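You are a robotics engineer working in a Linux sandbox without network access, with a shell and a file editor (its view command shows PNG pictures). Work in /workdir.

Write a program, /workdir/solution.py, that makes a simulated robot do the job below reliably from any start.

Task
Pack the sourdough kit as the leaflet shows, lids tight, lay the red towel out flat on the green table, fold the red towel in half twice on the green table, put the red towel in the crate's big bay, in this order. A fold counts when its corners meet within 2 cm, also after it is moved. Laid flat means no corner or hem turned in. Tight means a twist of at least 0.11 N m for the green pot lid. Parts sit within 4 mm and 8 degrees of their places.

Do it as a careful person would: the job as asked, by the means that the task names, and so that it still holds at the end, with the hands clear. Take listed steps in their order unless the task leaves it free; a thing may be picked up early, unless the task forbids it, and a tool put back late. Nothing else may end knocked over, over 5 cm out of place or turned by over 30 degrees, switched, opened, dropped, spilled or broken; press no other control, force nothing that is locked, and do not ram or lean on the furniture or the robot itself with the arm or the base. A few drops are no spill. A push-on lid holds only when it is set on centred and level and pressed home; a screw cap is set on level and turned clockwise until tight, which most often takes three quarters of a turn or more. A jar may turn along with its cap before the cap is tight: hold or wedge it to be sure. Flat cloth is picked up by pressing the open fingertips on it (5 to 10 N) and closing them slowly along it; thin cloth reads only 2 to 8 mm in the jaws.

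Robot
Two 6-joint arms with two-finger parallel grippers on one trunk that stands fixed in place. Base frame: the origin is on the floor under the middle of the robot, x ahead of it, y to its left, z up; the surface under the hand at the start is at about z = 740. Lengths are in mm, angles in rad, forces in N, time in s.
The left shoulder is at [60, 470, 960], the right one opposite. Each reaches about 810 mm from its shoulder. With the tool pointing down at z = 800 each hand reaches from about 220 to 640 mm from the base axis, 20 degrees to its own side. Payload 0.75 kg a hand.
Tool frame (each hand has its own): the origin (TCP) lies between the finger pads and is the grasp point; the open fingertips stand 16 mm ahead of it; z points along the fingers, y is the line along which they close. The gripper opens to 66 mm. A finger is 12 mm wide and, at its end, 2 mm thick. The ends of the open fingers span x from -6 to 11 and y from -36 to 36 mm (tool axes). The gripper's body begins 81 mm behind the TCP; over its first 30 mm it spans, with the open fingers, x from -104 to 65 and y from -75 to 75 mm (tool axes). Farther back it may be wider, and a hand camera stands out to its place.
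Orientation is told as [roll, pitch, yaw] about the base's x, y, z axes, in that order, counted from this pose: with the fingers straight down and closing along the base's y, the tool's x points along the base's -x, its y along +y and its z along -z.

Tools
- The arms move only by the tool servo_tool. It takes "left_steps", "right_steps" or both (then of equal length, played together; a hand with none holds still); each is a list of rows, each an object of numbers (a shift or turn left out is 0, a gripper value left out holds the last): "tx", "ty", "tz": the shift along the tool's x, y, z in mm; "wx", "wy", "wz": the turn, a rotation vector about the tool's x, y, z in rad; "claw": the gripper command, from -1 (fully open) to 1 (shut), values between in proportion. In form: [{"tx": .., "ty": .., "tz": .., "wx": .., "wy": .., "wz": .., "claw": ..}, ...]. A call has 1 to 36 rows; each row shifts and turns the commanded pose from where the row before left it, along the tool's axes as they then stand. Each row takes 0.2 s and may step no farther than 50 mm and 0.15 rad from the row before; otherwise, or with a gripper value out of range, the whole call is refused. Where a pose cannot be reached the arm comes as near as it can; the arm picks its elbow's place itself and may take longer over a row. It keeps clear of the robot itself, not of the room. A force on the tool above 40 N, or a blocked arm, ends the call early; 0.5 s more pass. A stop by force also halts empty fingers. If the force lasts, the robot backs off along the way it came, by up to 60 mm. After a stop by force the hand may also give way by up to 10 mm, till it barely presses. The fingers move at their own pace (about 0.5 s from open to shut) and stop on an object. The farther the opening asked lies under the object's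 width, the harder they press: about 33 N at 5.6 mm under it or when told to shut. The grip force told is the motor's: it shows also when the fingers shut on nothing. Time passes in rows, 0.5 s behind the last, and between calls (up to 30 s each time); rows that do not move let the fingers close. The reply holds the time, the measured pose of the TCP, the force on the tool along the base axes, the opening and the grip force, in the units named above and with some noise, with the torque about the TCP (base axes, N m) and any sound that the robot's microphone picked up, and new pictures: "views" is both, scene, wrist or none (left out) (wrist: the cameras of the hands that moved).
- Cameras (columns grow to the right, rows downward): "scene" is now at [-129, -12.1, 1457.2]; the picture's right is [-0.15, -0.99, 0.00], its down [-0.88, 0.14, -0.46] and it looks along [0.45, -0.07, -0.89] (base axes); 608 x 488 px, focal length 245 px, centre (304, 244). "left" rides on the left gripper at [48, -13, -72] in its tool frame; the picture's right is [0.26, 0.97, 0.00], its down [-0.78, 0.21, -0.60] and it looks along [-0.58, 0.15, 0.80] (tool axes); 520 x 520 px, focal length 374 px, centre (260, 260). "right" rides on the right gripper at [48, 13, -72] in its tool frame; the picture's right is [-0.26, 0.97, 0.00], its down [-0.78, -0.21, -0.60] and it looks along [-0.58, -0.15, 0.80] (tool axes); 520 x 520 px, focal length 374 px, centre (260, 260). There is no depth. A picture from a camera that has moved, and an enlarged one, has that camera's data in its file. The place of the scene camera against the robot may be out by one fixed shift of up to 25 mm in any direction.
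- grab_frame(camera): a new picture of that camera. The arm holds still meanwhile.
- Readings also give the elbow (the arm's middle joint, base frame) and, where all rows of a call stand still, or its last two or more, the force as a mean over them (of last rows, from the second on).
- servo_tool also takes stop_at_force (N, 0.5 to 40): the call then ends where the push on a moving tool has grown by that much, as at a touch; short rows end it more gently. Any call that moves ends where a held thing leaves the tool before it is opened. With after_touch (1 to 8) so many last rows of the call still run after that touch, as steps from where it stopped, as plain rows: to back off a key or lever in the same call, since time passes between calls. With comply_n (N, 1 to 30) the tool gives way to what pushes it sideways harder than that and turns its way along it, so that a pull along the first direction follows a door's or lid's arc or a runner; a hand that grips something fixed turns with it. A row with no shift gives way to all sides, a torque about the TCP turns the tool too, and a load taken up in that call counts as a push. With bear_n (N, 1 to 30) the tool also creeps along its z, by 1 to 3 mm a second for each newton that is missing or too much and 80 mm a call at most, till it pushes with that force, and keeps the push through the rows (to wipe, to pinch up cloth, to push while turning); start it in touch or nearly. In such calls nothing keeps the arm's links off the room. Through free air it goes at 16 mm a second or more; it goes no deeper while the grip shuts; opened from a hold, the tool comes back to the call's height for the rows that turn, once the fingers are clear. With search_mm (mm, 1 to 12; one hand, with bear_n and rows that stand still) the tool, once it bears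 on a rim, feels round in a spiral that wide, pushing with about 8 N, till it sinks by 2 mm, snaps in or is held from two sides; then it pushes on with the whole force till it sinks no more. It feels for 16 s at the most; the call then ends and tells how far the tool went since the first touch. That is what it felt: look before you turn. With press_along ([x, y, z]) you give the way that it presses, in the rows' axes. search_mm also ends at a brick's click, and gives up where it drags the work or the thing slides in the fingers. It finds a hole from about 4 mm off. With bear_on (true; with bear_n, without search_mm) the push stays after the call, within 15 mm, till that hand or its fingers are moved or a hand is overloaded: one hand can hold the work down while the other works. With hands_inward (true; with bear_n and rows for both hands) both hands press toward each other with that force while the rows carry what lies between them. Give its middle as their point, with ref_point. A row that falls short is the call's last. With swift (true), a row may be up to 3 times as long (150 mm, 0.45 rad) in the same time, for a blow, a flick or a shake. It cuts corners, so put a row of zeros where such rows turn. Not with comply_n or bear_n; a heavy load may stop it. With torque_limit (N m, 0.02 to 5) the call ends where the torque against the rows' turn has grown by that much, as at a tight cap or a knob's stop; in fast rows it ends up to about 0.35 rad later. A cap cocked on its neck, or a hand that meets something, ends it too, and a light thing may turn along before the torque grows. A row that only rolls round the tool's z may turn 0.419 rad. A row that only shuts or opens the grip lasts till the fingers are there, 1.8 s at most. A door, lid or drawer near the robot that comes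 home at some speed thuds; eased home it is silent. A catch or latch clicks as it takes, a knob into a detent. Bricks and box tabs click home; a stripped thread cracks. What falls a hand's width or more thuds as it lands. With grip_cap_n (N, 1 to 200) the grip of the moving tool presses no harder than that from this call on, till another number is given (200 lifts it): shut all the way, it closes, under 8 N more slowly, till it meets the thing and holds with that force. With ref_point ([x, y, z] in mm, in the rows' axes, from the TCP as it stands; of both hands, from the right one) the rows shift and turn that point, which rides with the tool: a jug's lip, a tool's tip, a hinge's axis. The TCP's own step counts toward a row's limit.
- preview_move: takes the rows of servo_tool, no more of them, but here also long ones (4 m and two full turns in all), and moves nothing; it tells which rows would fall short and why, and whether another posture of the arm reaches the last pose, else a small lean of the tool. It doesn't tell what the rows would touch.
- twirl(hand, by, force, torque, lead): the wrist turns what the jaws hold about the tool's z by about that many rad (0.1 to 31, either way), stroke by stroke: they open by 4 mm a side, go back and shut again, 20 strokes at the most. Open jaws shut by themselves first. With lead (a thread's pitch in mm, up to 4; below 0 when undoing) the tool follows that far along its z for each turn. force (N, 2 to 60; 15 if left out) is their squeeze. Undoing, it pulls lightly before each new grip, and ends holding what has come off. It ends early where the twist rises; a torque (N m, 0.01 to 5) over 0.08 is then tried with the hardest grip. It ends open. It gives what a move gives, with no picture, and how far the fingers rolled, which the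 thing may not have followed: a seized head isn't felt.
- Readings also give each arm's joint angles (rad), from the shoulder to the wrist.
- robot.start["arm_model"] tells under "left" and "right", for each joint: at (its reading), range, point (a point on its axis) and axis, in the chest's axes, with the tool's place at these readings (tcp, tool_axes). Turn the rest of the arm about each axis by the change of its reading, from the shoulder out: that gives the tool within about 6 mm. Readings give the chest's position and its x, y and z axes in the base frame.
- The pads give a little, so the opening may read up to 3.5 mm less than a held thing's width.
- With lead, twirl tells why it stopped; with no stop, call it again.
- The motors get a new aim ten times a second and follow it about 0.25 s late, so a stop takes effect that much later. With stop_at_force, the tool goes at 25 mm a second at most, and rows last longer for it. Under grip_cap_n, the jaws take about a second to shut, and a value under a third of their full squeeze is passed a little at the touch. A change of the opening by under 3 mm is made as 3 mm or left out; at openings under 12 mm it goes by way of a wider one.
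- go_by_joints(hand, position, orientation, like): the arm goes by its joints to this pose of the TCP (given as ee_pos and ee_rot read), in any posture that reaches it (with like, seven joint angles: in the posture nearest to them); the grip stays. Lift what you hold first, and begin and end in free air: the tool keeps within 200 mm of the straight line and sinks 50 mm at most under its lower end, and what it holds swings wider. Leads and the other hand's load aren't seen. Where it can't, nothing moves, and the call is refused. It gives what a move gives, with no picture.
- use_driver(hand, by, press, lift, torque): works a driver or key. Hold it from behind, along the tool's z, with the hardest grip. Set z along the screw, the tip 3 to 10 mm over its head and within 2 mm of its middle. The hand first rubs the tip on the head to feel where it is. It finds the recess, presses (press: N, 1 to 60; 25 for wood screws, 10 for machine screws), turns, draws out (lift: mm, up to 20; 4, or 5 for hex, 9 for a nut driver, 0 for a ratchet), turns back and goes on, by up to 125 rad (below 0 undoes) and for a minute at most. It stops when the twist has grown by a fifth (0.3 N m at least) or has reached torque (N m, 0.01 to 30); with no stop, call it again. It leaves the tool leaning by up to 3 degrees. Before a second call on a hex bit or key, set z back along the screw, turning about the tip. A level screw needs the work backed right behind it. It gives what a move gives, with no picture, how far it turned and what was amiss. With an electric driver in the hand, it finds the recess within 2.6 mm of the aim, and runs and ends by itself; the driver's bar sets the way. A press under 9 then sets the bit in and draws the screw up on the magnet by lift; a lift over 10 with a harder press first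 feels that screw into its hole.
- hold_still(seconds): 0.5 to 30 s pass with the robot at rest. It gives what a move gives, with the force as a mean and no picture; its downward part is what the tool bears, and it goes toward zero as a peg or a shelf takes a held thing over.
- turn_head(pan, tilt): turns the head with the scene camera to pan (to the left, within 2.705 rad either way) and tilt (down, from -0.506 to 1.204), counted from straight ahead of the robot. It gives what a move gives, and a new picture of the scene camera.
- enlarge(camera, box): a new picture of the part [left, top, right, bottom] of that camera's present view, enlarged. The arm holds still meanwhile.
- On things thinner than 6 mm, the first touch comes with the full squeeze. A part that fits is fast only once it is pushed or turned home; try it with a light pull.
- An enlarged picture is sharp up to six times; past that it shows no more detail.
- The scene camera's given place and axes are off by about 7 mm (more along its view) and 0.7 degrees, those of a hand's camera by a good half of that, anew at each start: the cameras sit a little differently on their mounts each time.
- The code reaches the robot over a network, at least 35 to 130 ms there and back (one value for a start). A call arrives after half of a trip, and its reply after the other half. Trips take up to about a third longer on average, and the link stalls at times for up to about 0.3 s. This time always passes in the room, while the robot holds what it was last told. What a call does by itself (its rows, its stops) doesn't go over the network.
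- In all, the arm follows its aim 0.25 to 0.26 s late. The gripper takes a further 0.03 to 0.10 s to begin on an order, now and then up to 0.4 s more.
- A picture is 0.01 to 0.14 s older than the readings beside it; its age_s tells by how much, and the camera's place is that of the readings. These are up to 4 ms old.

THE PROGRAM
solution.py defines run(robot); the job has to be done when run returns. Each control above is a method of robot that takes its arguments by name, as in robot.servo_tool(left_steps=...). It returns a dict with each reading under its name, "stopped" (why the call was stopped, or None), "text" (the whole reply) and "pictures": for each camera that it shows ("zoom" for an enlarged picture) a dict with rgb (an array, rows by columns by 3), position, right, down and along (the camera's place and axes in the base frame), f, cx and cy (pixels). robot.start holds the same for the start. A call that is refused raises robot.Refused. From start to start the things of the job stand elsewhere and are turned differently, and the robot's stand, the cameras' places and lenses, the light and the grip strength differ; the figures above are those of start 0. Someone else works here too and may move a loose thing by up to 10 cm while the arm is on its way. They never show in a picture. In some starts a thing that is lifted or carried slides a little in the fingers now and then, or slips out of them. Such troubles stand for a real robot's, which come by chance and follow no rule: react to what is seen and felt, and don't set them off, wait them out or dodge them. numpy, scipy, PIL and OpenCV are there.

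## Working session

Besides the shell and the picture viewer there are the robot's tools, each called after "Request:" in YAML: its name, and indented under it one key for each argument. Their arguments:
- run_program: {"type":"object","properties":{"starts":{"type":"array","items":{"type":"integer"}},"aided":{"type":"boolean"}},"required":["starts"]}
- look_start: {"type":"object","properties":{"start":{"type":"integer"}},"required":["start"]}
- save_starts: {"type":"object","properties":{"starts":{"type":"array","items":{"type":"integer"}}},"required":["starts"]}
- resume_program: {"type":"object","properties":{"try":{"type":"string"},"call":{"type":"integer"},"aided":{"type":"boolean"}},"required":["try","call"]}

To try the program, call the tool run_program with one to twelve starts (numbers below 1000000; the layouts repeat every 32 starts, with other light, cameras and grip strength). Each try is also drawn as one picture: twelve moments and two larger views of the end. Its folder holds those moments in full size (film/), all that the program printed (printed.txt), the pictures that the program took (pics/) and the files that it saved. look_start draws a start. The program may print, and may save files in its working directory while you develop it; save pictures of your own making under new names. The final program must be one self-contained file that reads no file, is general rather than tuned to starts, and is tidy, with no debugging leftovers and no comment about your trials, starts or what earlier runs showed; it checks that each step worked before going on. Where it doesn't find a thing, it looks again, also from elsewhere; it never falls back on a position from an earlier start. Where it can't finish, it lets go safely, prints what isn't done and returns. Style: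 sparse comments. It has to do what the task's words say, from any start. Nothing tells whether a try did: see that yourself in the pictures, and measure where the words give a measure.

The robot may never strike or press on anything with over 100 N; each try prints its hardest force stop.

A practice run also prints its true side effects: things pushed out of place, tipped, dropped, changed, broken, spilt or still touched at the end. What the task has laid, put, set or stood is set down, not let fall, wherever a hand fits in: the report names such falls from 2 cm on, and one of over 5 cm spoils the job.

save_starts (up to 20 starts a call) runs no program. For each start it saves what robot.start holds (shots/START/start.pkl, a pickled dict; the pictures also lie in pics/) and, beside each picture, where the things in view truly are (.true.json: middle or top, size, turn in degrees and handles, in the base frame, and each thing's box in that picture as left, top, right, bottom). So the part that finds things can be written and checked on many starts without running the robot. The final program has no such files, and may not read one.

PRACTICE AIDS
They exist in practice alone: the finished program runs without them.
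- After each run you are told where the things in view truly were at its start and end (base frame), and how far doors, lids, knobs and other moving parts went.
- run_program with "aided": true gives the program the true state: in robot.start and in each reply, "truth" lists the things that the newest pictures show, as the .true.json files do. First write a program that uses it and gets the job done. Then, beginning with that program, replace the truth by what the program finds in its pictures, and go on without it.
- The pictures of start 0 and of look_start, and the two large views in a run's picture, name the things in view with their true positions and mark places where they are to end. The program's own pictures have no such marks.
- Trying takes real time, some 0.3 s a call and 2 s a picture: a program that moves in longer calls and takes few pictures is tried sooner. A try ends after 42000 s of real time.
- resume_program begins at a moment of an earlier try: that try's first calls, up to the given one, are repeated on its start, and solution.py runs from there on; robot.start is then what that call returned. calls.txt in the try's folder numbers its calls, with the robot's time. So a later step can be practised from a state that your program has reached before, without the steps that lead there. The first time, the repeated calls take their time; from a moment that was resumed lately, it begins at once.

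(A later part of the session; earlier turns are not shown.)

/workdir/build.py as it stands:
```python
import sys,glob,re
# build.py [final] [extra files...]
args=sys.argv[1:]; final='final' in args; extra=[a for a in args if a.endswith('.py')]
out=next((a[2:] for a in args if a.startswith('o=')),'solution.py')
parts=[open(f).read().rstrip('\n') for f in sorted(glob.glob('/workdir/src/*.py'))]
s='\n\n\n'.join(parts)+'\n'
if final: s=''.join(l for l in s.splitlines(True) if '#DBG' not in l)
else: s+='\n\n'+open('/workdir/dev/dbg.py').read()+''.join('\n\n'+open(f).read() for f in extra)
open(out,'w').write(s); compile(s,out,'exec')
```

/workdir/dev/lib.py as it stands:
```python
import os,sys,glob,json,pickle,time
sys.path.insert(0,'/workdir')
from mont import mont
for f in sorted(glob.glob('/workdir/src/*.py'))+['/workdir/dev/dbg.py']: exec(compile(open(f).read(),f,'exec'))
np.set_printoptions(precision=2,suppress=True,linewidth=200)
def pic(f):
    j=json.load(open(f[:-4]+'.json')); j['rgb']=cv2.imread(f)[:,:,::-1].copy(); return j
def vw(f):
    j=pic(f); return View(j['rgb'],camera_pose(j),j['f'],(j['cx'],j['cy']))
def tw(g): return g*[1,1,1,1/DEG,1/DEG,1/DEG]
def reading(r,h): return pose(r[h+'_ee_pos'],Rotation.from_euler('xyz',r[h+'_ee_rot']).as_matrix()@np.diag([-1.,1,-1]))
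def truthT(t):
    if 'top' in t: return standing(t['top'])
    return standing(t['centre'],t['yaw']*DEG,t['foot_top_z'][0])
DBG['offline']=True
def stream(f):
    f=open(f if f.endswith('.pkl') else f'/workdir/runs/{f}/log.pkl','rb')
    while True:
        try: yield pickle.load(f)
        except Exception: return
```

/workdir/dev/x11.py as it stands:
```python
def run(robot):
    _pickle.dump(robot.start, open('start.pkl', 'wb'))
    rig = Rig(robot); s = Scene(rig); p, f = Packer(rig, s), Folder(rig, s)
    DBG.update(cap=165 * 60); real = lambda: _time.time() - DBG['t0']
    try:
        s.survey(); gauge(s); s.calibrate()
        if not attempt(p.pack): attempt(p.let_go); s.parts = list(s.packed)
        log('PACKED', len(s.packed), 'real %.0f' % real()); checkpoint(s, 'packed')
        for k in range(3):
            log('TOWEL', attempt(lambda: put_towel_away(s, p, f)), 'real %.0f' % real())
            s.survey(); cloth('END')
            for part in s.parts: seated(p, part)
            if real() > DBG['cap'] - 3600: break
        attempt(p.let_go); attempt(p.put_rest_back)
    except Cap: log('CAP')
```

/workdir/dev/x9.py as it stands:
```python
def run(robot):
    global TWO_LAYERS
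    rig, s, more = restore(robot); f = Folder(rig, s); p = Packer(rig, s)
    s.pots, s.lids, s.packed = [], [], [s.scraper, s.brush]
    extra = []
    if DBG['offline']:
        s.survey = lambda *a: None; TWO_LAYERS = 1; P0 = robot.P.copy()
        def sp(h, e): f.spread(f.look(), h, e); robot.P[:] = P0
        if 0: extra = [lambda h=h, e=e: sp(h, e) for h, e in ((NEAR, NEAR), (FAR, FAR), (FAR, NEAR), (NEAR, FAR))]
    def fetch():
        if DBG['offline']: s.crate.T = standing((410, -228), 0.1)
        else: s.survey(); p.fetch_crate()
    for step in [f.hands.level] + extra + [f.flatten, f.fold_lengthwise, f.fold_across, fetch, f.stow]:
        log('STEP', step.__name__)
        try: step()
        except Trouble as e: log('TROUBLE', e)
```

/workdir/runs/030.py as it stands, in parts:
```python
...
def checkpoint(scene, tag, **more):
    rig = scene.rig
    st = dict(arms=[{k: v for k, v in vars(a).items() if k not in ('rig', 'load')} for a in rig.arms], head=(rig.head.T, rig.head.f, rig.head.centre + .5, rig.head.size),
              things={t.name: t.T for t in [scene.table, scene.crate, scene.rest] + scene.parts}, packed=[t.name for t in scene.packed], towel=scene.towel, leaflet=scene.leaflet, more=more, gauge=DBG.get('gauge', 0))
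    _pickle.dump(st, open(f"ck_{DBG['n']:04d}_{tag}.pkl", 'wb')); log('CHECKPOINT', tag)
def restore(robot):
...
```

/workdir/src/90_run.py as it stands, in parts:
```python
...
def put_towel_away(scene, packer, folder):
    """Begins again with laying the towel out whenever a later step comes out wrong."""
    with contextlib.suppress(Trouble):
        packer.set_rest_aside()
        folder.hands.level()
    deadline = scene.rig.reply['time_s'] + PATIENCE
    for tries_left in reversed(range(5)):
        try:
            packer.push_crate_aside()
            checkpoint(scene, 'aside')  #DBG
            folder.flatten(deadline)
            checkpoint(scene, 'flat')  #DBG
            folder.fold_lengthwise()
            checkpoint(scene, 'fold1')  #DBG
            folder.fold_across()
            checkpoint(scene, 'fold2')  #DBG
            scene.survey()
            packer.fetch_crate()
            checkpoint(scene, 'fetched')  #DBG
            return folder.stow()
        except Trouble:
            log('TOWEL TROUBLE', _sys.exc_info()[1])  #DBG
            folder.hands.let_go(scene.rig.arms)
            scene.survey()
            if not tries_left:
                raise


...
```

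```bash
cd /workdir && sed -i 's/\[f.flatten, /[lambda: f.flatten(1e9), /; s/if 0: extra/if 1: extra/' dev/x9.py; python3 build.py; python3 dev/mock.py runs/021_start10/ck_0172_flat.pkl 0 dev/x9.py | grep -v "moved True" | cut -c1-130 | grep -v "^pinch\|look\|smoothed\|CLOTH" | uniq -c | tail -40
```

```text
      1 RESUME mock 0
      1 STEP level
      1 level left -0.29 [[np.float64(740.017295171876), np.float64(740.2645459342639)], [np.float64(740.3685852178468), np.float64(740.09
      1 level right 0.14 [[np.float64(740.017295171876), np.float64(740.2645459342639)], [np.float64(740.3685852178468), np.float64(740.09
      5 STEP <lambda>
      1 NEATEN 1 True True True
      1 STEP fold_lengthwise
      1    near 122 strain [0.   0.88]
      1 fold1 [34 34 34 34 34 34 34 34 34 34 34 34 34 34]
      1 TROUBLE the first fold is uneven
      1 STEP fold_across
      1    near 76 strain [0.85 0.  ]
      1    near 25 strain [0.72 0.14]
      1    near 25 strain [0.32 0.16]
      1    near 26 strain [0.27 0.07]
      1    near 24 strain [0.32 0.15]
      1    near 29 strain [0.57 0.58]
      1    near 25 strain [0.55 0.62]
      1    near 26 strain [0.51 0.61]
      1    near 31 strain [0.46 0.62]
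      1    near 32 strain [0.   0.64]
      1    near 38 strain [0.03 0.65]
      1   ploughed left [530.19 160.96 740.  ] [499.29 169.24 740.  ] [-1.6   1.06  2.  ] [0, 0, 0]
      1   ploughed left [494.37 208.86 740.  ] [488.68 187.61 740.  ] [-1.59  0.96  2.  ] [0, 0, 0]
      1 TROUBLE the second fold is uneven
      1 STEP fetch
      1 STEP stow
      1    near 26 strain [0.54 0.01]
      1    near 25 strain [0.76 0.16]
      1    near 28 strain [0.74 0.11]
      1    near 26 strain [0.59 0.  ]
      1    near 27 strain [0.36 0.6 ]
      1    near 24 strain [0.51 0.55]
      1    near 29 strain [0.58 0.51]
      1    near 30 strain [0.57 0.54]
      1    near 30 strain [0.57 0.52]
      1   ploughed right [506.14 -74.36 745.  ] [485.25 -76.46 745.  ] [-1.37 -1.32 -3.  ] [0, 0, 0]
      1   ploughed right [466.63 -41.14 745.  ] [468.82 -63.03 745.  ] [-2.24 -2.29 -3.  ] [0, 0, 0]
      1    near 517 strain [0.   0.93]
      1 time 405.7999999999899
```

```bash
cd /workdir && python3 build.py dev/ident.py dev/x11.py && cp solution.py runs/031.py && python3 -c "import ast;ast.parse(open('solution.py').read())"
```

```text
(no output)
```

Request:
run_program:
  starts: [34,35,38,39,41,44,48,49,50,53,55,61]
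  aided: true

```text
start 34: the program ran to its end; ended at 2413 s after 1749 calls; force stops 15, the hardest at 49 N; side effects: sk brush on the floor; sk towel is still touched; picture: runs/031_start34/film.png
truly, at the start (base frame, mm): sourdough kit crate middle [602.0, -340.0, 758.0], turned -119.0 degrees; starter pot middle [514.0, 232.0, 771.0], turned 154.0 degrees; flour pot middle [348.0, 358.0, 768.0], turned -118.0 degrees; seed pot middle [606.0, 86.0, 765.0], turned -117.0 degrees; salt pot middle [610.0, 406.0, 762.0], turned -74.0 degrees; round flour brush middle [424.0, 236.0, 768.0], turned 0.0 degrees; small bowl scraper middle [533.0, 440.0, 776.0], turned -112.0 degrees; green pot lid middle [603.0, 278.0, 747.0], turned 161.0 degrees; yellow pot lid middle [488.0, 96.0, 747.0], turned -158.0 degrees; purple pot lid middle [507.0, 334.0, 747.0], turned -180.0 degrees; blue pot lid middle [320.0, 178.0, 747.0], turned -120.0 degrees; red towel middle [410.0, -37.0, 758.0], its own corners [[470.0, 22.0, 741.0], [540.0, -83.0, 752.0], [350.0, -58.0, 741.0], [351.0, 77.0, 741.0]], 29% lying open; green table top [600.0, -20.0, 740.0], turned -90.0 degrees; crate's big bay top [656.0, -370.0, 745.0], turned -119.0 degrees
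truly, at the end (base frame, mm): sourdough kit crate middle [408.0, 337.0, 768.0], turned 42.0 degrees; seed pot middle [538.0, -281.0, 769.0], turned -12.0 degrees; salt pot middle [705.0, -9.0, 759.0], turned -112.0 degrees; blue pot lid middle [723.0, -16.0, 760.0], turned 71.0 degrees; red towel middle [418.0, 116.0, 762.0], its own corners [[574.0, 282.0, 765.0], [381.0, 280.0, 759.0], [262.0, -45.0, 743.0], [541.0, -69.0, 741.0]], 63% lying open; green table top [600.0, -20.0, 740.0], turned -90.0 degrees; crate's big bay top [366.0, 383.0, 758.0], turned 42.0 degrees; scraper rest middle [313.0, 490.0, 749.0], turned 179.0 degrees; sourdough kit leaflet middle [798.0, 303.0, 873.0], turned -90.0 degrees

start 35: the program ran to its end; ended at 2112 s after 1479 calls; force stops 0; side effects: sk towel is still touched; picture: runs/031_start35/film.png
truly, at the start (base frame, mm): sourdough kit crate middle [553.0, -454.0, 758.0], turned -15.0 degrees; starter pot middle [492.0, 58.0, 771.0], turned -172.0 degrees; flour pot middle [417.0, 151.0, 768.0], turned -70.0 degrees; seed pot middle [634.0, 301.0, 765.0], turned -140.0 degrees; salt pot middle [343.0, 327.0, 762.0], turned -47.0 degrees; round flour brush middle [576.0, 410.0, 768.0], turned -9.0 degrees; small bowl scraper middle [324.0, 230.0, 776.0], turned -57.0 degrees; green pot lid middle [390.0, 41.0, 747.0], turned -91.0 degrees; yellow pot lid middle [670.0, -131.0, 747.0], turned 71.0 degrees; purple pot lid middle [652.0, 188.0, 747.0], turned -23.0 degrees; blue pot lid middle [312.0, 136.0, 747.0], turned 120.0 degrees; red towel middle [430.0, -118.0, 759.0], its own corners [[481.0, -69.0, 741.0], [550.0, -166.0, 741.0], [351.0, -127.0, 741.0], [335.0, -5.0, 751.0]],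 27% lying open; green table top [600.0, -120.0, 740.0], turned -90.0 degrees; crate's big bay top [569.0, -394.0, 745.0], turned -15.0 degrees; scraper rest middle [324.0, 230.0, 749.0], turned -57.0 degrees
truly, at the end (base frame, mm): sourdough kit crate middle [486.0, -440.0, 758.0], turned -6.0 degrees; starter pot middle [391.0, -593.0, 776.0], turned 97.0 degrees; flour pot middle [469.0, -600.0, 773.0], turned -122.0 degrees; seed pot middle [545.0, -608.0, 770.0], turned 138.0 degrees; salt pot middle [554.0, -542.0, 767.0], turned -142.0 degrees; round flour brush middle [396.0, -525.0, 773.0], turned -92.0 degrees; small bowl scraper middle [475.0, -533.0, 775.0], turned -6.0 degrees; green pot lid middle [391.0, -593.0, 804.0], turned -33.0 degrees; yellow pot lid middle [469.0, -600.0, 798.0], turned 34.0 degrees; purple pot lid middle [545.0, -608.0, 792.0], turned -116.0 degrees; blue pot lid middle [554.0, -542.0, 786.0], turned 24.0 degrees; red towel middle [478.0, 91.0, 759.0], its own corners [[480.0, 10.0, 741.0], [331.0, 92.0, 741.0], [455.0, 19.0, 768.0], [577.0, 154.0, 792.0]], 29% lying open; green table top [600.0, -120.0, 740.0], turned -90.0 degrees; crate's big bay top [493.0, -378.0, 745.0], turned -6.0 degrees; sourdough kit leaflet middle [829.0, 215.0, 873.0], turned -91.0 degrees; scraper rest middle [304.0, 449.0, 749.0], turned 0.0 degrees

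start 38: the program ran to its end; ended at 2244 s after 1516 calls; force stops 0; side effects: none; picture: runs/031_start38/film.png
truly, at the start (base frame, mm): sourdough kit crate middle [605.0, -438.0, 758.0], turned -94.0 degrees; starter pot middle [589.0, 24.0, 771.0], turned 26.0 degrees; flour pot middle [647.0, 241.0, 768.0], turned 140.0 degrees; seed pot middle [354.0, 149.0, 765.0], turned -134.0 degrees; salt pot middle [629.0, -165.0, 762.0], turned 86.0 degrees; round flour brush middle [582.0, 107.0, 768.0], turned -3.0 degrees; small bowl scraper middle [394.0, 300.0, 776.0], turned -69.0 degrees; green pot lid middle [635.0, 358.0, 747.0], turned 20.0 degrees; yellow pot lid middle [507.0, 366.0, 747.0], turned 88.0 degrees; purple pot lid middle [353.0, 400.0, 747.0], turned 120.0 degrees; blue pot lid middle [487.0, 67.0, 747.0], turned 38.0 degrees; red towel middle [413.0, -109.0, 756.0], its own corners [[455.0, -69.0, 741.0], [544.0, -143.0, 752.0], [350.0, -121.0, 741.0], [319.0, -6.0, 741.0]], 28% lying open; green table top [600.0, -120.0, 740.0], turned -90.0 degrees; crate's big bay top [667.0, -442.0, 745.0], turned -94.0 degrees; scraper rest middle [394.0, 300.0, 749.0], turned -69.0 degrees
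truly, at the end (base frame, mm): sourdough kit crate middle [478.0, -419.0, 758.0], turned -10.0 degrees; starter pot middle [372.0, -564.0, 776.0], turned 31.0 degrees; flour pot middle [449.0, -576.0, 773.0], turned 160.0 degrees; seed pot middle [525.0, -590.0, 770.0], turned -132.0 degrees; round flour brush middle [379.0, -496.0, 773.0], turned 45.0 degrees; small bowl scraper middle [460.0, -511.0, 775.0], turned -10.0 degrees; green pot lid middle [372.0, -564.0, 804.0], turned 134.0 degrees; yellow pot lid middle [449.0, -576.0, 798.0], turned 107.0 degrees; red towel middle [425.0, 121.0, 743.0], its own corners [[418.0, 331.0, 744.0], [410.0, 330.0, 741.0], [580.0, -23.0, 741.0], [582.0, -22.0, 749.0]], 50% lying open; crate's big bay top [489.0, -358.0, 745.0], turned -10.0 degrees; scraper rest middle [305.0, 448.0, 749.0], turned 1.0 degrees

start 39: the program ran to its end; ended at 2131 s after 1463 calls; force stops 2, the hardest at 53 N; side effects: sk towel is still touched; picture: runs/031_start39/film.png
truly, at the start (base frame, mm): sourdough kit crate middle [543.0, -442.0, 758.0], turned 74.0 degrees; starter pot middle [582.0, 95.0, 771.0], turned -18.0 degrees; flour pot middle [350.0, 84.0, 768.0], turned -68.0 degrees; seed pot middle [590.0, 296.0, 765.0], turned 46.0 degrees; salt pot middle [501.0, 41.0, 762.0], turned -109.0 degrees; round flour brush middle [386.0, 282.0, 768.0], turned -98.0 degrees; small bowl scraper middle [456.0, 287.0, 776.0], turned -89.0 degrees; green pot lid middle [338.0, 368.0, 747.0], turned 7.0 degrees; yellow pot lid middle [611.0, -72.0, 747.0], turned -1.0 degrees; purple pot lid middle [294.0, 275.0, 747.0], turned 21.0 degrees; blue pot lid middle [436.0, 71.0, 747.0], turned -172.0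 degrees; red towel middle [341.0, -98.0, 757.0], its own corners [[397.0, -60.0, 741.0], [464.0, -151.0, 750.0], [270.0, -110.0, 741.0], [280.0, 28.0, 742.0]], 30% lying open; green table top [550.0, -70.0, 740.0], turned -90.0 degrees; crate's big bay top [483.0, -425.0, 745.0], turned 74.0 degrees; scraper rest middle [456.0, 287.0, 749.0], turned -89.0 degrees
truly, at the end (base frame, mm): sourdough kit crate middle [426.0, -450.0, 758.0], turned 27.0 degrees; starter pot middle [429.0, -629.0, 776.0], turned 146.0 degrees; flour pot middle [500.0, -594.0, 773.0], turned 139.0 degrees; seed pot middle [570.0, -559.0, 770.0], turned -61.0 degrees; salt pot middle [540.0, -500.0, 767.0], turned 84.0 degrees; round flour brush middle [397.0, -572.0, 773.0], turned -176.0 degrees; small bowl scraper middle [469.0, -533.0, 775.0], turned -153.0 degrees; green pot lid middle [429.0, -629.0, 804.0], turned -113.0 degrees; yellow pot lid middle [500.0, -594.0, 798.0], turned -49.0 degrees; purple pot lid middle [570.0, -559.0, 792.0], turned -71.0 degrees; blue pot lid middle [540.0, -500.0, 786.0], turned 126.0 degrees; red towel middle [223.0, -4.0, 959.0], its own corners [[223.0, 172.0, 1140.0], [204.0, -146.0, 1116.0], [277.0, -172.0, 787.0], [256.0, 131.0, 761.0]], 9% lying open; crate's big bay top [398.0, -395.0, 745.0], turned 27.0 degrees

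start 41: the program ran to its end; ended at 2241 s after 1518 calls; force stops 0; side effects: sk towel is still touched; picture: runs/031_start41/film.png
truly, at the start (base frame, mm): sourdough kit crate middle [528.0, -401.0, 758.0], turned 94.0 degrees; starter pot middle [554.0, 55.0, 771.0], turned 168.0 degrees; flour pot middle [326.0, 391.0, 768.0], turned -178.0 degrees; seed pot middle [339.0, 188.0, 765.0], turned -93.0 degrees; salt pot middle [389.0, 66.0, 762.0], turned -116.0 degrees; round flour brush middle [642.0, 268.0, 768.0], turned 125.0 degrees; small bowl scraper middle [410.0, 321.0, 776.0], turned -72.0 degrees; green pot lid middle [281.0, 308.0, 747.0], turned -74.0 degrees; yellow pot lid middle [651.0, -135.0, 747.0], turned 50.0 degrees; purple pot lid middle [544.0, 215.0, 747.0], turned -141.0 degrees; blue pot lid middle [427.0, -11.0, 747.0], turned 90.0 degrees; red towel middle [430.0, -118.0, 759.0], its own corners [[481.0, -69.0, 741.0], [550.0, -166.0, 741.0], [351.0, -127.0, 741.0], [335.0, -5.0, 751.0]], 27% lying open; green table top [600.0, -120.0, 740.0], turned -90.0 degrees; crate's big bay top [466.0, -406.0, 745.0], turned 94.0 degrees; scraper rest middle [410.0, 321.0, 749.0], turned -72.0 degrees
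truly, at the end (base frame, mm): sourdough kit crate middle [484.0, -439.0, 758.0], turned 25.0 degrees; round flour brush middle [451.0, -561.0, 773.0], turned -1.0 degrees; small bowl scraper middle [524.0, -522.0, 775.0], turned -155.0 degrees; red towel middle [530.0, 59.0, 751.0], its own corners [[645.0, 143.0, 746.0], [433.0, 120.0, 753.0], [348.0, -104.0, 753.0], [604.0, -79.0, 761.0]], 49% lying open; green table top [600.0, -120.0, 740.0], turned -90.0 degrees; crate's big bay top [457.0, -383.0, 745.0], turned 25.0 degrees; sourdough kit leaflet middle [811.0, 219.0, 873.0], turned -86.0 degrees; scraper rest middle [315.0, 451.0, 749.0], turned 0.0 degrees

start 44: the program ran to its end; ended at 2147 s after 1542 calls; force stops 0; side effects: sk towel is still touched; picture: runs/031_start44/film.png
truly, at the start (base frame, mm): sourdough kit crate middle [555.0, -441.0, 758.0], turned -128.0 degrees; starter pot middle [574.0, 158.0, 771.0], turned 53.0 degrees; flour pot middle [304.0, 194.0, 768.0], turned 16.0 degrees; seed pot middle [607.0, -155.0, 765.0], turned 57.0 degrees; salt pot middle [319.0, 86.0, 762.0], turned -25.0 degrees; round flour brush middle [492.0, -13.0, 768.0], turned 56.0 degrees; small bowl scraper middle [551.0, 275.0, 776.0], turned -101.0 degrees; green pot lid middle [657.0, 263.0, 747.0], turned 146.0 degrees; yellow pot lid middle [604.0, 394.0, 747.0], turned -170.0 degrees; purple pot lid middle [405.0, 38.0, 747.0], turned -60.0 degrees; blue pot lid middle [492.0, 187.0, 747.0], turned 136.0 degrees; red towel middle [430.0, -118.0, 759.0], its own corners [[481.0, -69.0, 741.0], [550.0, -166.0, 741.0], [351.0, -127.0, 741.0], [335.0, -5.0, 751.0]], 27% lying open; green table top [600.0, -120.0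, 740.0], turned -90.0 degrees; crate's big bay top [604.0, -479.0, 745.0], turned -128.0 degrees; scraper rest middle [551.0, 275.0, 749.0], turned -101.0 degrees
truly, at the end (base frame, mm): sourdough kit crate middle [485.0, -409.0, 758.0], turned 1.0 degrees; starter pot middle [411.0, -573.0, 776.0], turned 66.0 degrees; round flour brush middle [404.0, -506.0, 773.0], turned -168.0 degrees; small bowl scraper middle [487.0, -500.0, 775.0], turned -179.0 degrees; red towel middle [560.0, 29.0, 752.0], its own corners [[513.0, 161.0, 741.0], [584.0, -71.0, 753.0], [505.0, -77.0, 743.0], [469.0, 74.0, 748.0]], 27% lying open; green table top [600.0, -120.0, 740.0], turned -90.0 degrees; crate's big bay top [483.0, -347.0, 745.0], turned 1.0 degrees; scraper rest middle [305.0, 448.0, 749.0], turned 0.0 degrees; sourdough kit leaflet middle [825.0, 224.0, 873.0], turned -92.0 degrees

start 48: the program ran to its end; ended at 2464 s after 1654 calls; force stops 0; side effects: sk towel is still touched; picture: runs/031_start48/film.png
truly, at the start (base frame, mm): sourdough kit crate middle [492.0, -316.0, 758.0], turned 167.0 degrees; starter pot middle [674.0, 68.0, 771.0], turned 15.0 degrees; flour pot middle [460.0, 335.0, 768.0], turned -122.0 degrees; seed pot middle [535.0, 459.0, 765.0], turned 26.0 degrees; salt pot middle [411.0, 197.0, 762.0], turned 152.0 degrees; round flour brush middle [636.0, 571.0, 768.0], turned -101.0 degrees; small bowl scraper middle [368.0, 425.0, 776.0], turned -100.0 degrees; green pot lid middle [584.0, 378.0, 747.0], turned 9.0 degrees; yellow pot lid middle [517.0, 250.0, 747.0], turned -109.0 degrees; purple pot lid middle [450.0, 548.0, 747.0], turned 72.0 degrees; blue pot lid middle [350.0, 284.0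, 747.0], turned -85.0 degrees; red towel middle [480.0, 32.0, 759.0], its own corners [[531.0, 81.0, 741.0], [600.0, -16.0, 741.0], [401.0, 23.0, 741.0], [385.0, 145.0, 751.0]], 27% lying open; green table top [650.0, 30.0, 740.0], turned -90.0 degrees; crate's big bay top [478.0, -376.0, 745.0], turned 167.0 degrees; scraper rest middle [368.0, 425.0, 749.0], turned -100.0 degrees
truly, at the end (base frame, mm): sourdough kit crate middle [472.0, -415.0, 758.0], turned -1.0 degrees; starter pot middle [392.0, -574.0, 776.0], turned 60.0 degrees; flour pot middle [470.0, -576.0, 773.0], turned 41.0 degrees; seed pot middle [548.0, -577.0, 770.0], turned 160.0 degrees; salt pot middle [548.0, -512.0, 767.0], turned -61.0 degrees; round flour brush middle [389.0, -509.0, 773.0], turned -31.0 degrees; small bowl scraper middle [471.0, -505.0, 775.0], turned 179.0 degrees; green pot lid middle [392.0, -574.0, 804.0], turned -157.0 degrees; yellow pot lid middle [470.0, -576.0, 798.0], turned 10.0 degrees; blue pot lid middle [548.0, -512.0, 786.0], turned 90.0 degrees; red towel middle [520.0, 51.0, 751.0], its own corners [[600.0, 92.0, 759.0], [559.0, -103.0, 755.0], [299.0, 4.0, 741.0], [493.0, 56.0, 741.0]], 47% lying open; green table top [650.0, 30.0, 740.0], turned -90.0 degrees; crate's big bay top [473.0, -353.0, 745.0], turned -1.0 degrees; scraper rest middle [369.0, 425.0, 749.0], turned -100.0 degrees; sourdough kit leaflet middle [879.0, 388.0, 873.0], turned -90.0 degrees

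start 49: the program crashed; ended at 15 s after 28 calls; force stops 0; side effects: none; picture: runs/031_start49/film.png
truly, at the start (base frame, mm): sourdough kit crate middle [538.0, -290.0, 758.0], turned -88.0 degrees; starter pot middle [318.0, 254.0, 771.0], turned 114.0 degrees; flour pot middle [637.0, 368.0, 768.0], turned 13.0 degrees; seed pot middle [595.0, 39.0, 765.0], turned 173.0 degrees; salt pot middle [571.0, 286.0, 762.0], turned 51.0 degrees; round flour brush middle [351.0, 125.0, 768.0], turned -95.0 degrees; small bowl scraper middle [474.0, 306.0, 776.0], turned -65.0 degrees; green pot lid middle [402.0, 438.0, 747.0], turned 161.0 degrees; yellow pot lid middle [607.0, 142.0, 747.0], turned -109.0 degrees; purple pot lid middle [499.0, 463.0, 747.0], turned -120.0 degrees; blue pot lid middle [499.0, 392.0, 747.0], turned -79.0 degrees; red towel middle [430.0, -18.0, 759.0], its own corners [[481.0, 31.0, 741.0], [550.0, -66.0, 741.0], [351.0, -27.0, 741.0], [335.0, 95.0, 751.0]], 27% lying open; green table top [600.0, -20.0, 740.0], turned -90.0 degrees; crate's big bay top [600.0, -288.0, 745.0], turned -88.0 degrees; scraper rest middle [474.0, 306.0, 749.0], turned -65.0 degrees
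truly, at the end (base frame, mm): sourdough kit crate middle [538.0, -290.0, 758.0], turned -88.0 degrees; starter pot middle [318.0, 254.0, 771.0], turned 114.0 degrees; flour pot middle [637.0, 368.0, 768.0], turned 13.0 degrees; seed pot middle [595.0, 39.0, 765.0], turned 173.0 degrees; salt pot middle [571.0, 286.0, 762.0], turned 51.0 degrees; round flour brush middle [351.0, 125.0, 768.0], turned -95.0 degrees; small bowl scraper middle [474.0, 306.0, 776.0], turned -65.0 degrees; green pot lid middle [402.0, 438.0, 747.0], turned 161.0 degrees; yellow pot lid middle [607.0, 142.0, 747.0], turned -109.0 degrees; purple pot lid middle [499.0, 463.0, 747.0], turned -120.0 degrees; blue pot lid middle [499.0, 392.0, 747.0], turned -79.0 degrees; red towel middle [430.0, -18.0, 759.0], its own corners [[481.0, 31.0, 741.0], [550.0, -66.0, 741.0], [351.0, -27.0, 741.0], [335.0, 95.0, 751.0]], 27% lying open; green table top [600.0, -20.0, 740.0], turned -90.0 degrees; crate's big bay top [600.0, -288.0, 745.0], turned -88.0 degrees; scraper rest middle [474.0, 306.0, 749.0], turned -65.0 degrees
Traceback (most recent call last):
  File "solution.py", line 2575, in run
    s.survey(); gauge(s); s.calibrate()
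    ~~~~~~~~^^
  File "solution.py", line 1012, in survey
    view = self.look_around()
  File "solution.py", line 1007, in look_around
    raise Trouble('the green table with the crate is nowhere to be seen')
<run_path>.Trouble: the green table with the crate is nowhere to be seen

start 50: the program ran to its end; ended at 2426 s after 1723 calls; force stops 0; side effects: sk towel is still touched; picture: runs/031_start50/film.png
truly, at the start (base frame, mm): sourdough kit crate middle [505.0, -374.0, 758.0], turned 69.0 degrees; starter pot middle [562.0, 239.0, 771.0], turned -140.0 degrees; flour pot middle [671.0, 363.0, 768.0], turned 161.0 degrees; seed pot middle [418.0, 473.0, 765.0], turned -110.0 degrees; salt pot middle [450.0, 191.0, 762.0], turned 73.0 degrees; round flour brush middle [615.0, 434.0, 768.0], turned 104.0 degrees; small bowl scraper middle [485.0, 345.0, 776.0], turned -111.0 degrees; green pot lid middle [320.0, 168.0, 747.0], turned -124.0 degrees; yellow pot lid middle [650.0, 258.0, 747.0], turned 89.0 degrees; purple pot lid middle [326.0, 504.0, 747.0], turned 31.0 degrees; blue pot lid middle [404.0, 301.0, 747.0], turned 178.0 degrees; red towel middle [430.0, -18.0, 759.0], its own corners [[481.0, 31.0, 741.0], [550.0, -66.0, 741.0], [351.0, -27.0, 741.0], [335.0, 95.0, 751.0]], 27% lying open; green table top [600.0, -20.0, 740.0], turned -90.0 degrees; crate's big bay top [447.0, -352.0, 745.0], turned 69.0 degrees; scraper rest middle [485.0, 345.0, 749.0], turned -111.0 degrees
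truly, at the end (base frame, mm): sourdough kit crate middle [558.0, -401.0, 758.0], turned 2.0 degrees; seed pot middle [641.0, -559.0, 770.0], turned 57.0 degrees; salt pot middle [639.0, -494.0, 767.0], turned -74.0 degrees; round flour brush middle [478.0, -499.0, 773.0], turned -75.0 degrees; small bowl scraper middle [562.0, -496.0, 775.0], turned -178.0 degrees; purple pot lid middle [641.0, -559.0, 792.0], turned -133.0 degrees; blue pot lid middle [639.0, -494.0, 786.0], turned -27.0 degrees; red towel middle [501.0, 24.0, 748.0], its own corners [[591.0, 173.0, 763.0], [601.0, -36.0, 764.0], [439.0, -7.0, 741.0], [303.0, 84.0, 741.0]], 55% lying open; green table top [600.0, -20.0, 740.0], turned -90.0 degrees; crate's big bay top [555.0, -339.0, 745.0], turned 2.0 degrees; sourdough kit leaflet middle [834.0, 331.0, 873.0], turned -91.0 degrees; scraper rest middle [306.0, 482.0, 749.0], turned -179.0 degrees

start 53: the program ran to its end; ended at 2055 s after 1449 calls; force stops 0; side effects: sk towel is still touched; picture: runs/031_start53/film.png
truly, at the start (base frame, mm): sourdough kit crate middle [516.0, -483.0, 758.0], turned 97.0 degrees; starter pot middle [500.0, 146.0, 771.0], turned -93.0 degrees; flour pot middle [686.0, 279.0, 768.0], turned -169.0 degrees; seed pot middle [395.0, 169.0, 765.0], turned 134.0 degrees; salt pot middle [635.0, 366.0, 762.0], turned 144.0 degrees; round flour brush middle [429.0, 368.0, 768.0], turned -83.0 degrees; small bowl scraper middle [315.0, 175.0, 776.0], turned -107.0 degrees; green pot lid middle [349.0, 300.0, 747.0], turned -67.0 degrees; yellow pot lid middle [546.0, 14.0, 747.0], turned -103.0 degrees; purple pot lid middle [559.0, 408.0, 747.0], turned -102.0 degrees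; blue pot lid middle [421.0, 104.0, 747.0], turned 89.0 degrees; red towel middle [430.0, -118.0, 759.0], its own corners [[481.0, -69.0, 741.0], [550.0, -166.0, 741.0], [351.0, -127.0, 741.0], [335.0, -5.0, 751.0]], 27% lying open; green table top [600.0, -120.0, 740.0], turned -90.0 degrees; crate's big bay top [455.0, -491.0, 745.0], turned 97.0 degrees; scraper rest middle [315.0, 175.0, 749.0], turned -107.0 degrees
truly, at the end (base frame, mm): sourdough kit crate middle [519.0, -465.0, 758.0], turned 29.0 degrees; starter pot middle [528.0, -643.0, 776.0], turned 64.0 degrees; salt pot middle [634.0, -510.0, 767.0], turned -81.0 degrees; round flour brush middle [494.0, -588.0, 773.0], turned 51.0 degrees; small bowl scraper middle [564.0, -547.0, 775.0], turned 29.0 degrees; green pot lid middle [528.0, -643.0, 804.0], turned 0.0 degrees; blue pot lid middle [634.0, -510.0, 786.0], turned -92.0 degrees; red towel middle [552.0, -77.0, 779.0], its own corners [[421.0, -76.0, 747.0], [558.0, -63.0, 743.0], [621.0, -155.0, 894.0], [575.0, -145.0, 746.0]], 21% lying open; green table top [600.0, -120.0, 740.0], turned -90.0 degrees; crate's big bay top [489.0, -411.0, 745.0], turned 29.0 degrees; sourdough kit leaflet middle [833.0, 188.0, 873.0], turned -91.0 degrees

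start 55: the program ran to its end; ended at 2426 s after 2779 calls; force stops 1, the hardest at 49 N; side effects: sk towel on the floor; picture: runs/031_start55/film.png
truly, at the start (base frame, mm): sourdough kit crate middle [526.0, -359.0, 758.0], turned -53.0 degrees; starter pot middle [595.0, 266.0, 771.0], turned 128.0 degrees; flour pot middle [504.0, 412.0, 768.0], turned 4.0 degrees; seed pot middle [534.0, 490.0, 765.0], turned -32.0 degrees; salt pot middle [538.0, 162.0, 762.0], turned -4.0 degrees; round flour brush middle [616.0, 120.0, 768.0], turned -81.0 degrees; small bowl scraper middle [478.0, 302.0, 776.0], turned -93.0 degrees; green pot lid middle [344.0, 444.0, 747.0], turned 95.0 degrees; yellow pot lid middle [396.0, 114.0, 747.0], turned 91.0 degrees; purple pot lid middle [432.0, 449.0, 747.0], turned 112.0 degrees; blue pot lid middle [324.0, 135.0, 747.0], turned -18.0 degrees; red towel middle [473.0, 12.0, 759.0], its own corners [[527.0, 66.0, 741.0], [595.0, -30.0, 744.0], [402.0, -1.0, 741.0], [389.0, 127.0, 760.0]], 27% lying open; green table top [600.0, -20.0, 740.0], turned -90.0 degrees; crate's big bay top [575.0, -321.0, 745.0], turned -53.0 degrees; scraper rest middle [478.0, 302.0, 749.0], turned -93.0 degrees
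truly, at the end (base frame, mm): sourdough kit crate middle [481.0, -423.0, 758.0], turned 0.0 degrees; starter pot middle [403.0, -585.0, 776.0], turned 34.0 degrees; flour pot middle [481.0, -584.0, 773.0], turned -128.0 degrees; seed pot middle [559.0, -584.0, 770.0], turned -89.0 degrees; salt pot middle [559.0, -517.0, 767.0], turned -94.0 degrees; round flour brush middle [399.0, -517.0, 773.0], turned -143.0 degrees; small bowl scraper middle [481.0, -516.0, 775.0], turned 180.0 degrees; green pot lid middle [403.0, -585.0, 804.0], turned 83.0 degrees; yellow pot lid middle [481.0, -584.0, 798.0], turned 60.0 degrees; purple pot lid middle [559.0, -584.0, 792.0], turned 115.0 degrees; blue pot lid middle [559.0, -517.0, 786.0], turned 11.0 degrees; green table top [600.0, -20.0, 740.0], turned -90.0 degrees; crate's big bay top [481.0, -361.0, 745.0], turned 0.0 degrees; scraper rest middle [485.0, 305.0, 749.0], turned -92.0 degrees

start 61: the program ran to its end; ended at 2441 s after 1655 calls; force stops 0; side effects: none; picture: runs/031_start61/film.png
truly, at the start (base frame, mm): sourdough kit crate middle [492.0, -303.0, 758.0], turned -151.0 degrees; starter pot middle [447.0, 445.0, 771.0], turned 110.0 degrees; flour pot middle [605.0, 98.0, 768.0], turned -58.0 degrees; seed pot middle [615.0, 204.0, 765.0], turned 168.0 degrees; salt pot middle [507.0, 214.0, 762.0], turned -85.0 degrees; round flour brush middle [540.0, 381.0, 768.0], turned 80.0 degrees; small bowl scraper middle [349.0, 444.0, 776.0], turned -103.0 degrees; green pot lid middle [382.0, 249.0, 747.0], turned -48.0 degrees; yellow pot lid middle [575.0, 291.0, 747.0], turned 76.0 degrees; purple pot lid middle [560.0, 512.0, 747.0], turned -1.0 degrees; blue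 pot lid middle [253.0, 206.0, 747.0], turned 34.0 degrees; red towel middle [395.0, 42.0, 758.0], its own corners [[436.0, 90.0, 741.0], [504.0, -11.0, 747.0], [303.0, 23.0, 741.0], [316.0, 138.0, 747.0]], 24% lying open; green table top [550.0, 30.0, 740.0], turned -90.0 degrees; crate's big bay top [522.0, -357.0, 745.0], turned -151.0 degrees; scraper rest middle [349.0, 444.0, 749.0], turned -103.0 degrees
truly, at the end (base frame, mm): sourdough kit crate middle [464.0, -414.0, 758.0], turned -2.0 degrees; starter pot middle [382.0, -572.0, 776.0], turned 93.0 degrees; flour pot middle [459.0, -576.0, 773.0], turned 104.0 degrees; seed pot middle [539.0, -577.0, 770.0], turned -120.0 degrees; salt pot middle [539.0, -511.0, 767.0], turned 155.0 degrees; round flour brush middle [378.0, -507.0, 773.0], turned -56.0 degrees; small bowl scraper middle [460.0, -507.0, 775.0], turned -2.0 degrees; green pot lid middle [382.0, -572.0, 804.0], turned 131.0 degrees; yellow pot lid middle [459.0, -576.0, 798.0], turned 132.0 degrees; purple pot lid middle [539.0, -577.0, 792.0], turned 42.0 degrees; blue pot lid middle [539.0, -511.0, 786.0], turned 64.0 degrees; red towel middle [519.0, 10.0, 744.0], its own corners [[560.0, -121.0, 750.0], [399.0, -208.0, 741.0], [330.0, 174.0, 743.0], [584.0, 201.0, 754.0]], 74% lying open; green table top [550.0, 30.0, 740.0], turned -90.0 degrees; crate's big bay top [466.0, -352.0, 745.0], turned -2.0 degrees; scraper rest middle [348.0, 444.0, 749.0], turned -102.0 degrees
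```

```bash
cd /workdir; for s in 34 35 38 39 41 44 48 50 53 55 61; do echo "== $s: $(grep -E "PACKED|TOWEL|CHECKPOINT|NEATEN|CAP|EXCEPTION" runs/031_start$s/out.txt | sed -E 's/^[0-9]+ //; s/NEATEN /N/; s/ True/T/g; s/ False/F/g; s/CHECKPOINT //; s/TOWEL TROUBLE/TT/' | grep -v packed | head -30 | tr '\n' ';' | cut -c1-560)"; done
```

```text
== 34: 933s PACKED 10 real 2462;1097s aside;1200s N1TFF;1304s N-1TTT;1304s flat;1365s fold1;1462s fold2;1489s fetched;1570s TOWELT real 5503;1686s aside;1925s N1FFF;1970s N-1TFF;2089s N1FTF;2209s N1FTF;2340s N-1FFF;2413s CAP;
== 35: 830s PACKED 10 real 2186;898s aside;1289s N1FFF;1346s N-1FFF;1397s N1FFF;1518s N1FFF;1576s N-1FFF;1628s N1FFF;2014s N1FFF;2071s N-1FFF;2112s CAP;
== 38: 873s PACKED 10 real 2290;998s aside;1192s N1FFF;1252s N-1FFF;1376s N1FFF;1435s N-1TFF;1506s N1TFF;1548s N-1TTF;1584s N1TFF;1842s N1FFF;1898s N-1FFF;1950s N1FFF;2092s N1TFF;2134s N-1TTF;2207s N1TTT;2207s flat;2244s CAP;
== 39: 772s PACKED 10 real 2024;868s aside;1024s N1FFF;1081s N-1FFF;1223s N1TFF;1266s N-1TFF;1300s N1TTF;1379s N-1TFF;1449s N1TTF;1527s N-1TTF;1598s N1TTF;1670s N-1TTF;1825s N1FFF;1884s N-1FFF;2131s CAP;
== 41: 904s PACKED 10 real 2381;1027s aside;1251s N1FFF;1311s N-1FFF;1360s N1FFF;1486s N1FFF;1529s N-1TFF;1589s N1TFF;1650s N-1FFF;1704s N1FFF;1765s N-1FFF;1890s N1FFF;1950s N-1FFF;2000s N1FFF;2241s CAP;
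== 44: 673s PACKED 10 real 1766;821s aside;923s N1TFF;999s N-1TTT;999s flat;1062s fold1;1148s fold2;1200s fetched;1276s TT the towel does not lie folded in the bay;1408s aside;1575s N1FFF;1632s N-1FFF;1701s N1FFF;2147s CAP;
== 48: 1037s PACKED 10 real 2704;1209s aside;1316s N1TFF;1397s N-1TTT;1397s flat;1464s fold1;1555s fold2;1582s fetched;1646s TOWELT real 5741;1760s aside;2072s N1TFF;2154s N-1TTF;2229s N1TTT;2229s flat;2299s TT the first fold is uneven;2329s aside;2464s CAP;
== 50: 956s PACKED 10 real 2466;1075s aside;1179s N1TFF;1258s N-1TTT;1258s flat;1320s fold1;1412s fold2;1465s fetched;1548s TOWELT real 5342;1799s aside;1926s N1FFF;1987s N-1FFF;2038s N1FFF;2165s N1FFF;2224s N-1FFF;2426s CAP;
== 53: 832s PACKED 10 real 2258;954s aside;1019s N1TFF;1097s N-1TTT;1097s flat;1164s fold1;1259s TT the second fold is uneven;1264s aside;1467s N1FFF;1525s N-1FFF;2054s CAP;
== 55: 821s PACKED 10 real 2119;913s aside;1043s N1TFF;1118s N-1TTT;1118s flat;1182s fold1;1271s fold2;1321s fetched;1400s TT the towel does not lie folded in the bay;1499s aside;1614s N1FFF;2373s TT the towel does not lie flat;2378s aside;2378s TT the towel does not lie flat;2383s aside;2383s TT the towel does not lie flat;2389s aside;2389s TT the towel does not lie flat;2394s EXCEPTION Traceback (most recent call last):;    log('TOWEL', attempt(lambda: put_towel_away(s, p, f)), 'real %.0f' % real());2394s TOWEL None real 8407;
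== 61: 1017s PACKED 10 real 2613;1192s aside;1313s N1FFF;1369s N-1FFF;1421s N1FFF;1780s N1FFF;1840s N-1TFF;1914s N1TTF;1996s N-1TTF;2070s N1TFF;2114s N-1TFF;2169s N1TTF;2244s N-1TTT;2244s flat;2308s TT the first fold is uneven;2336s aside;2441s CAP;
```

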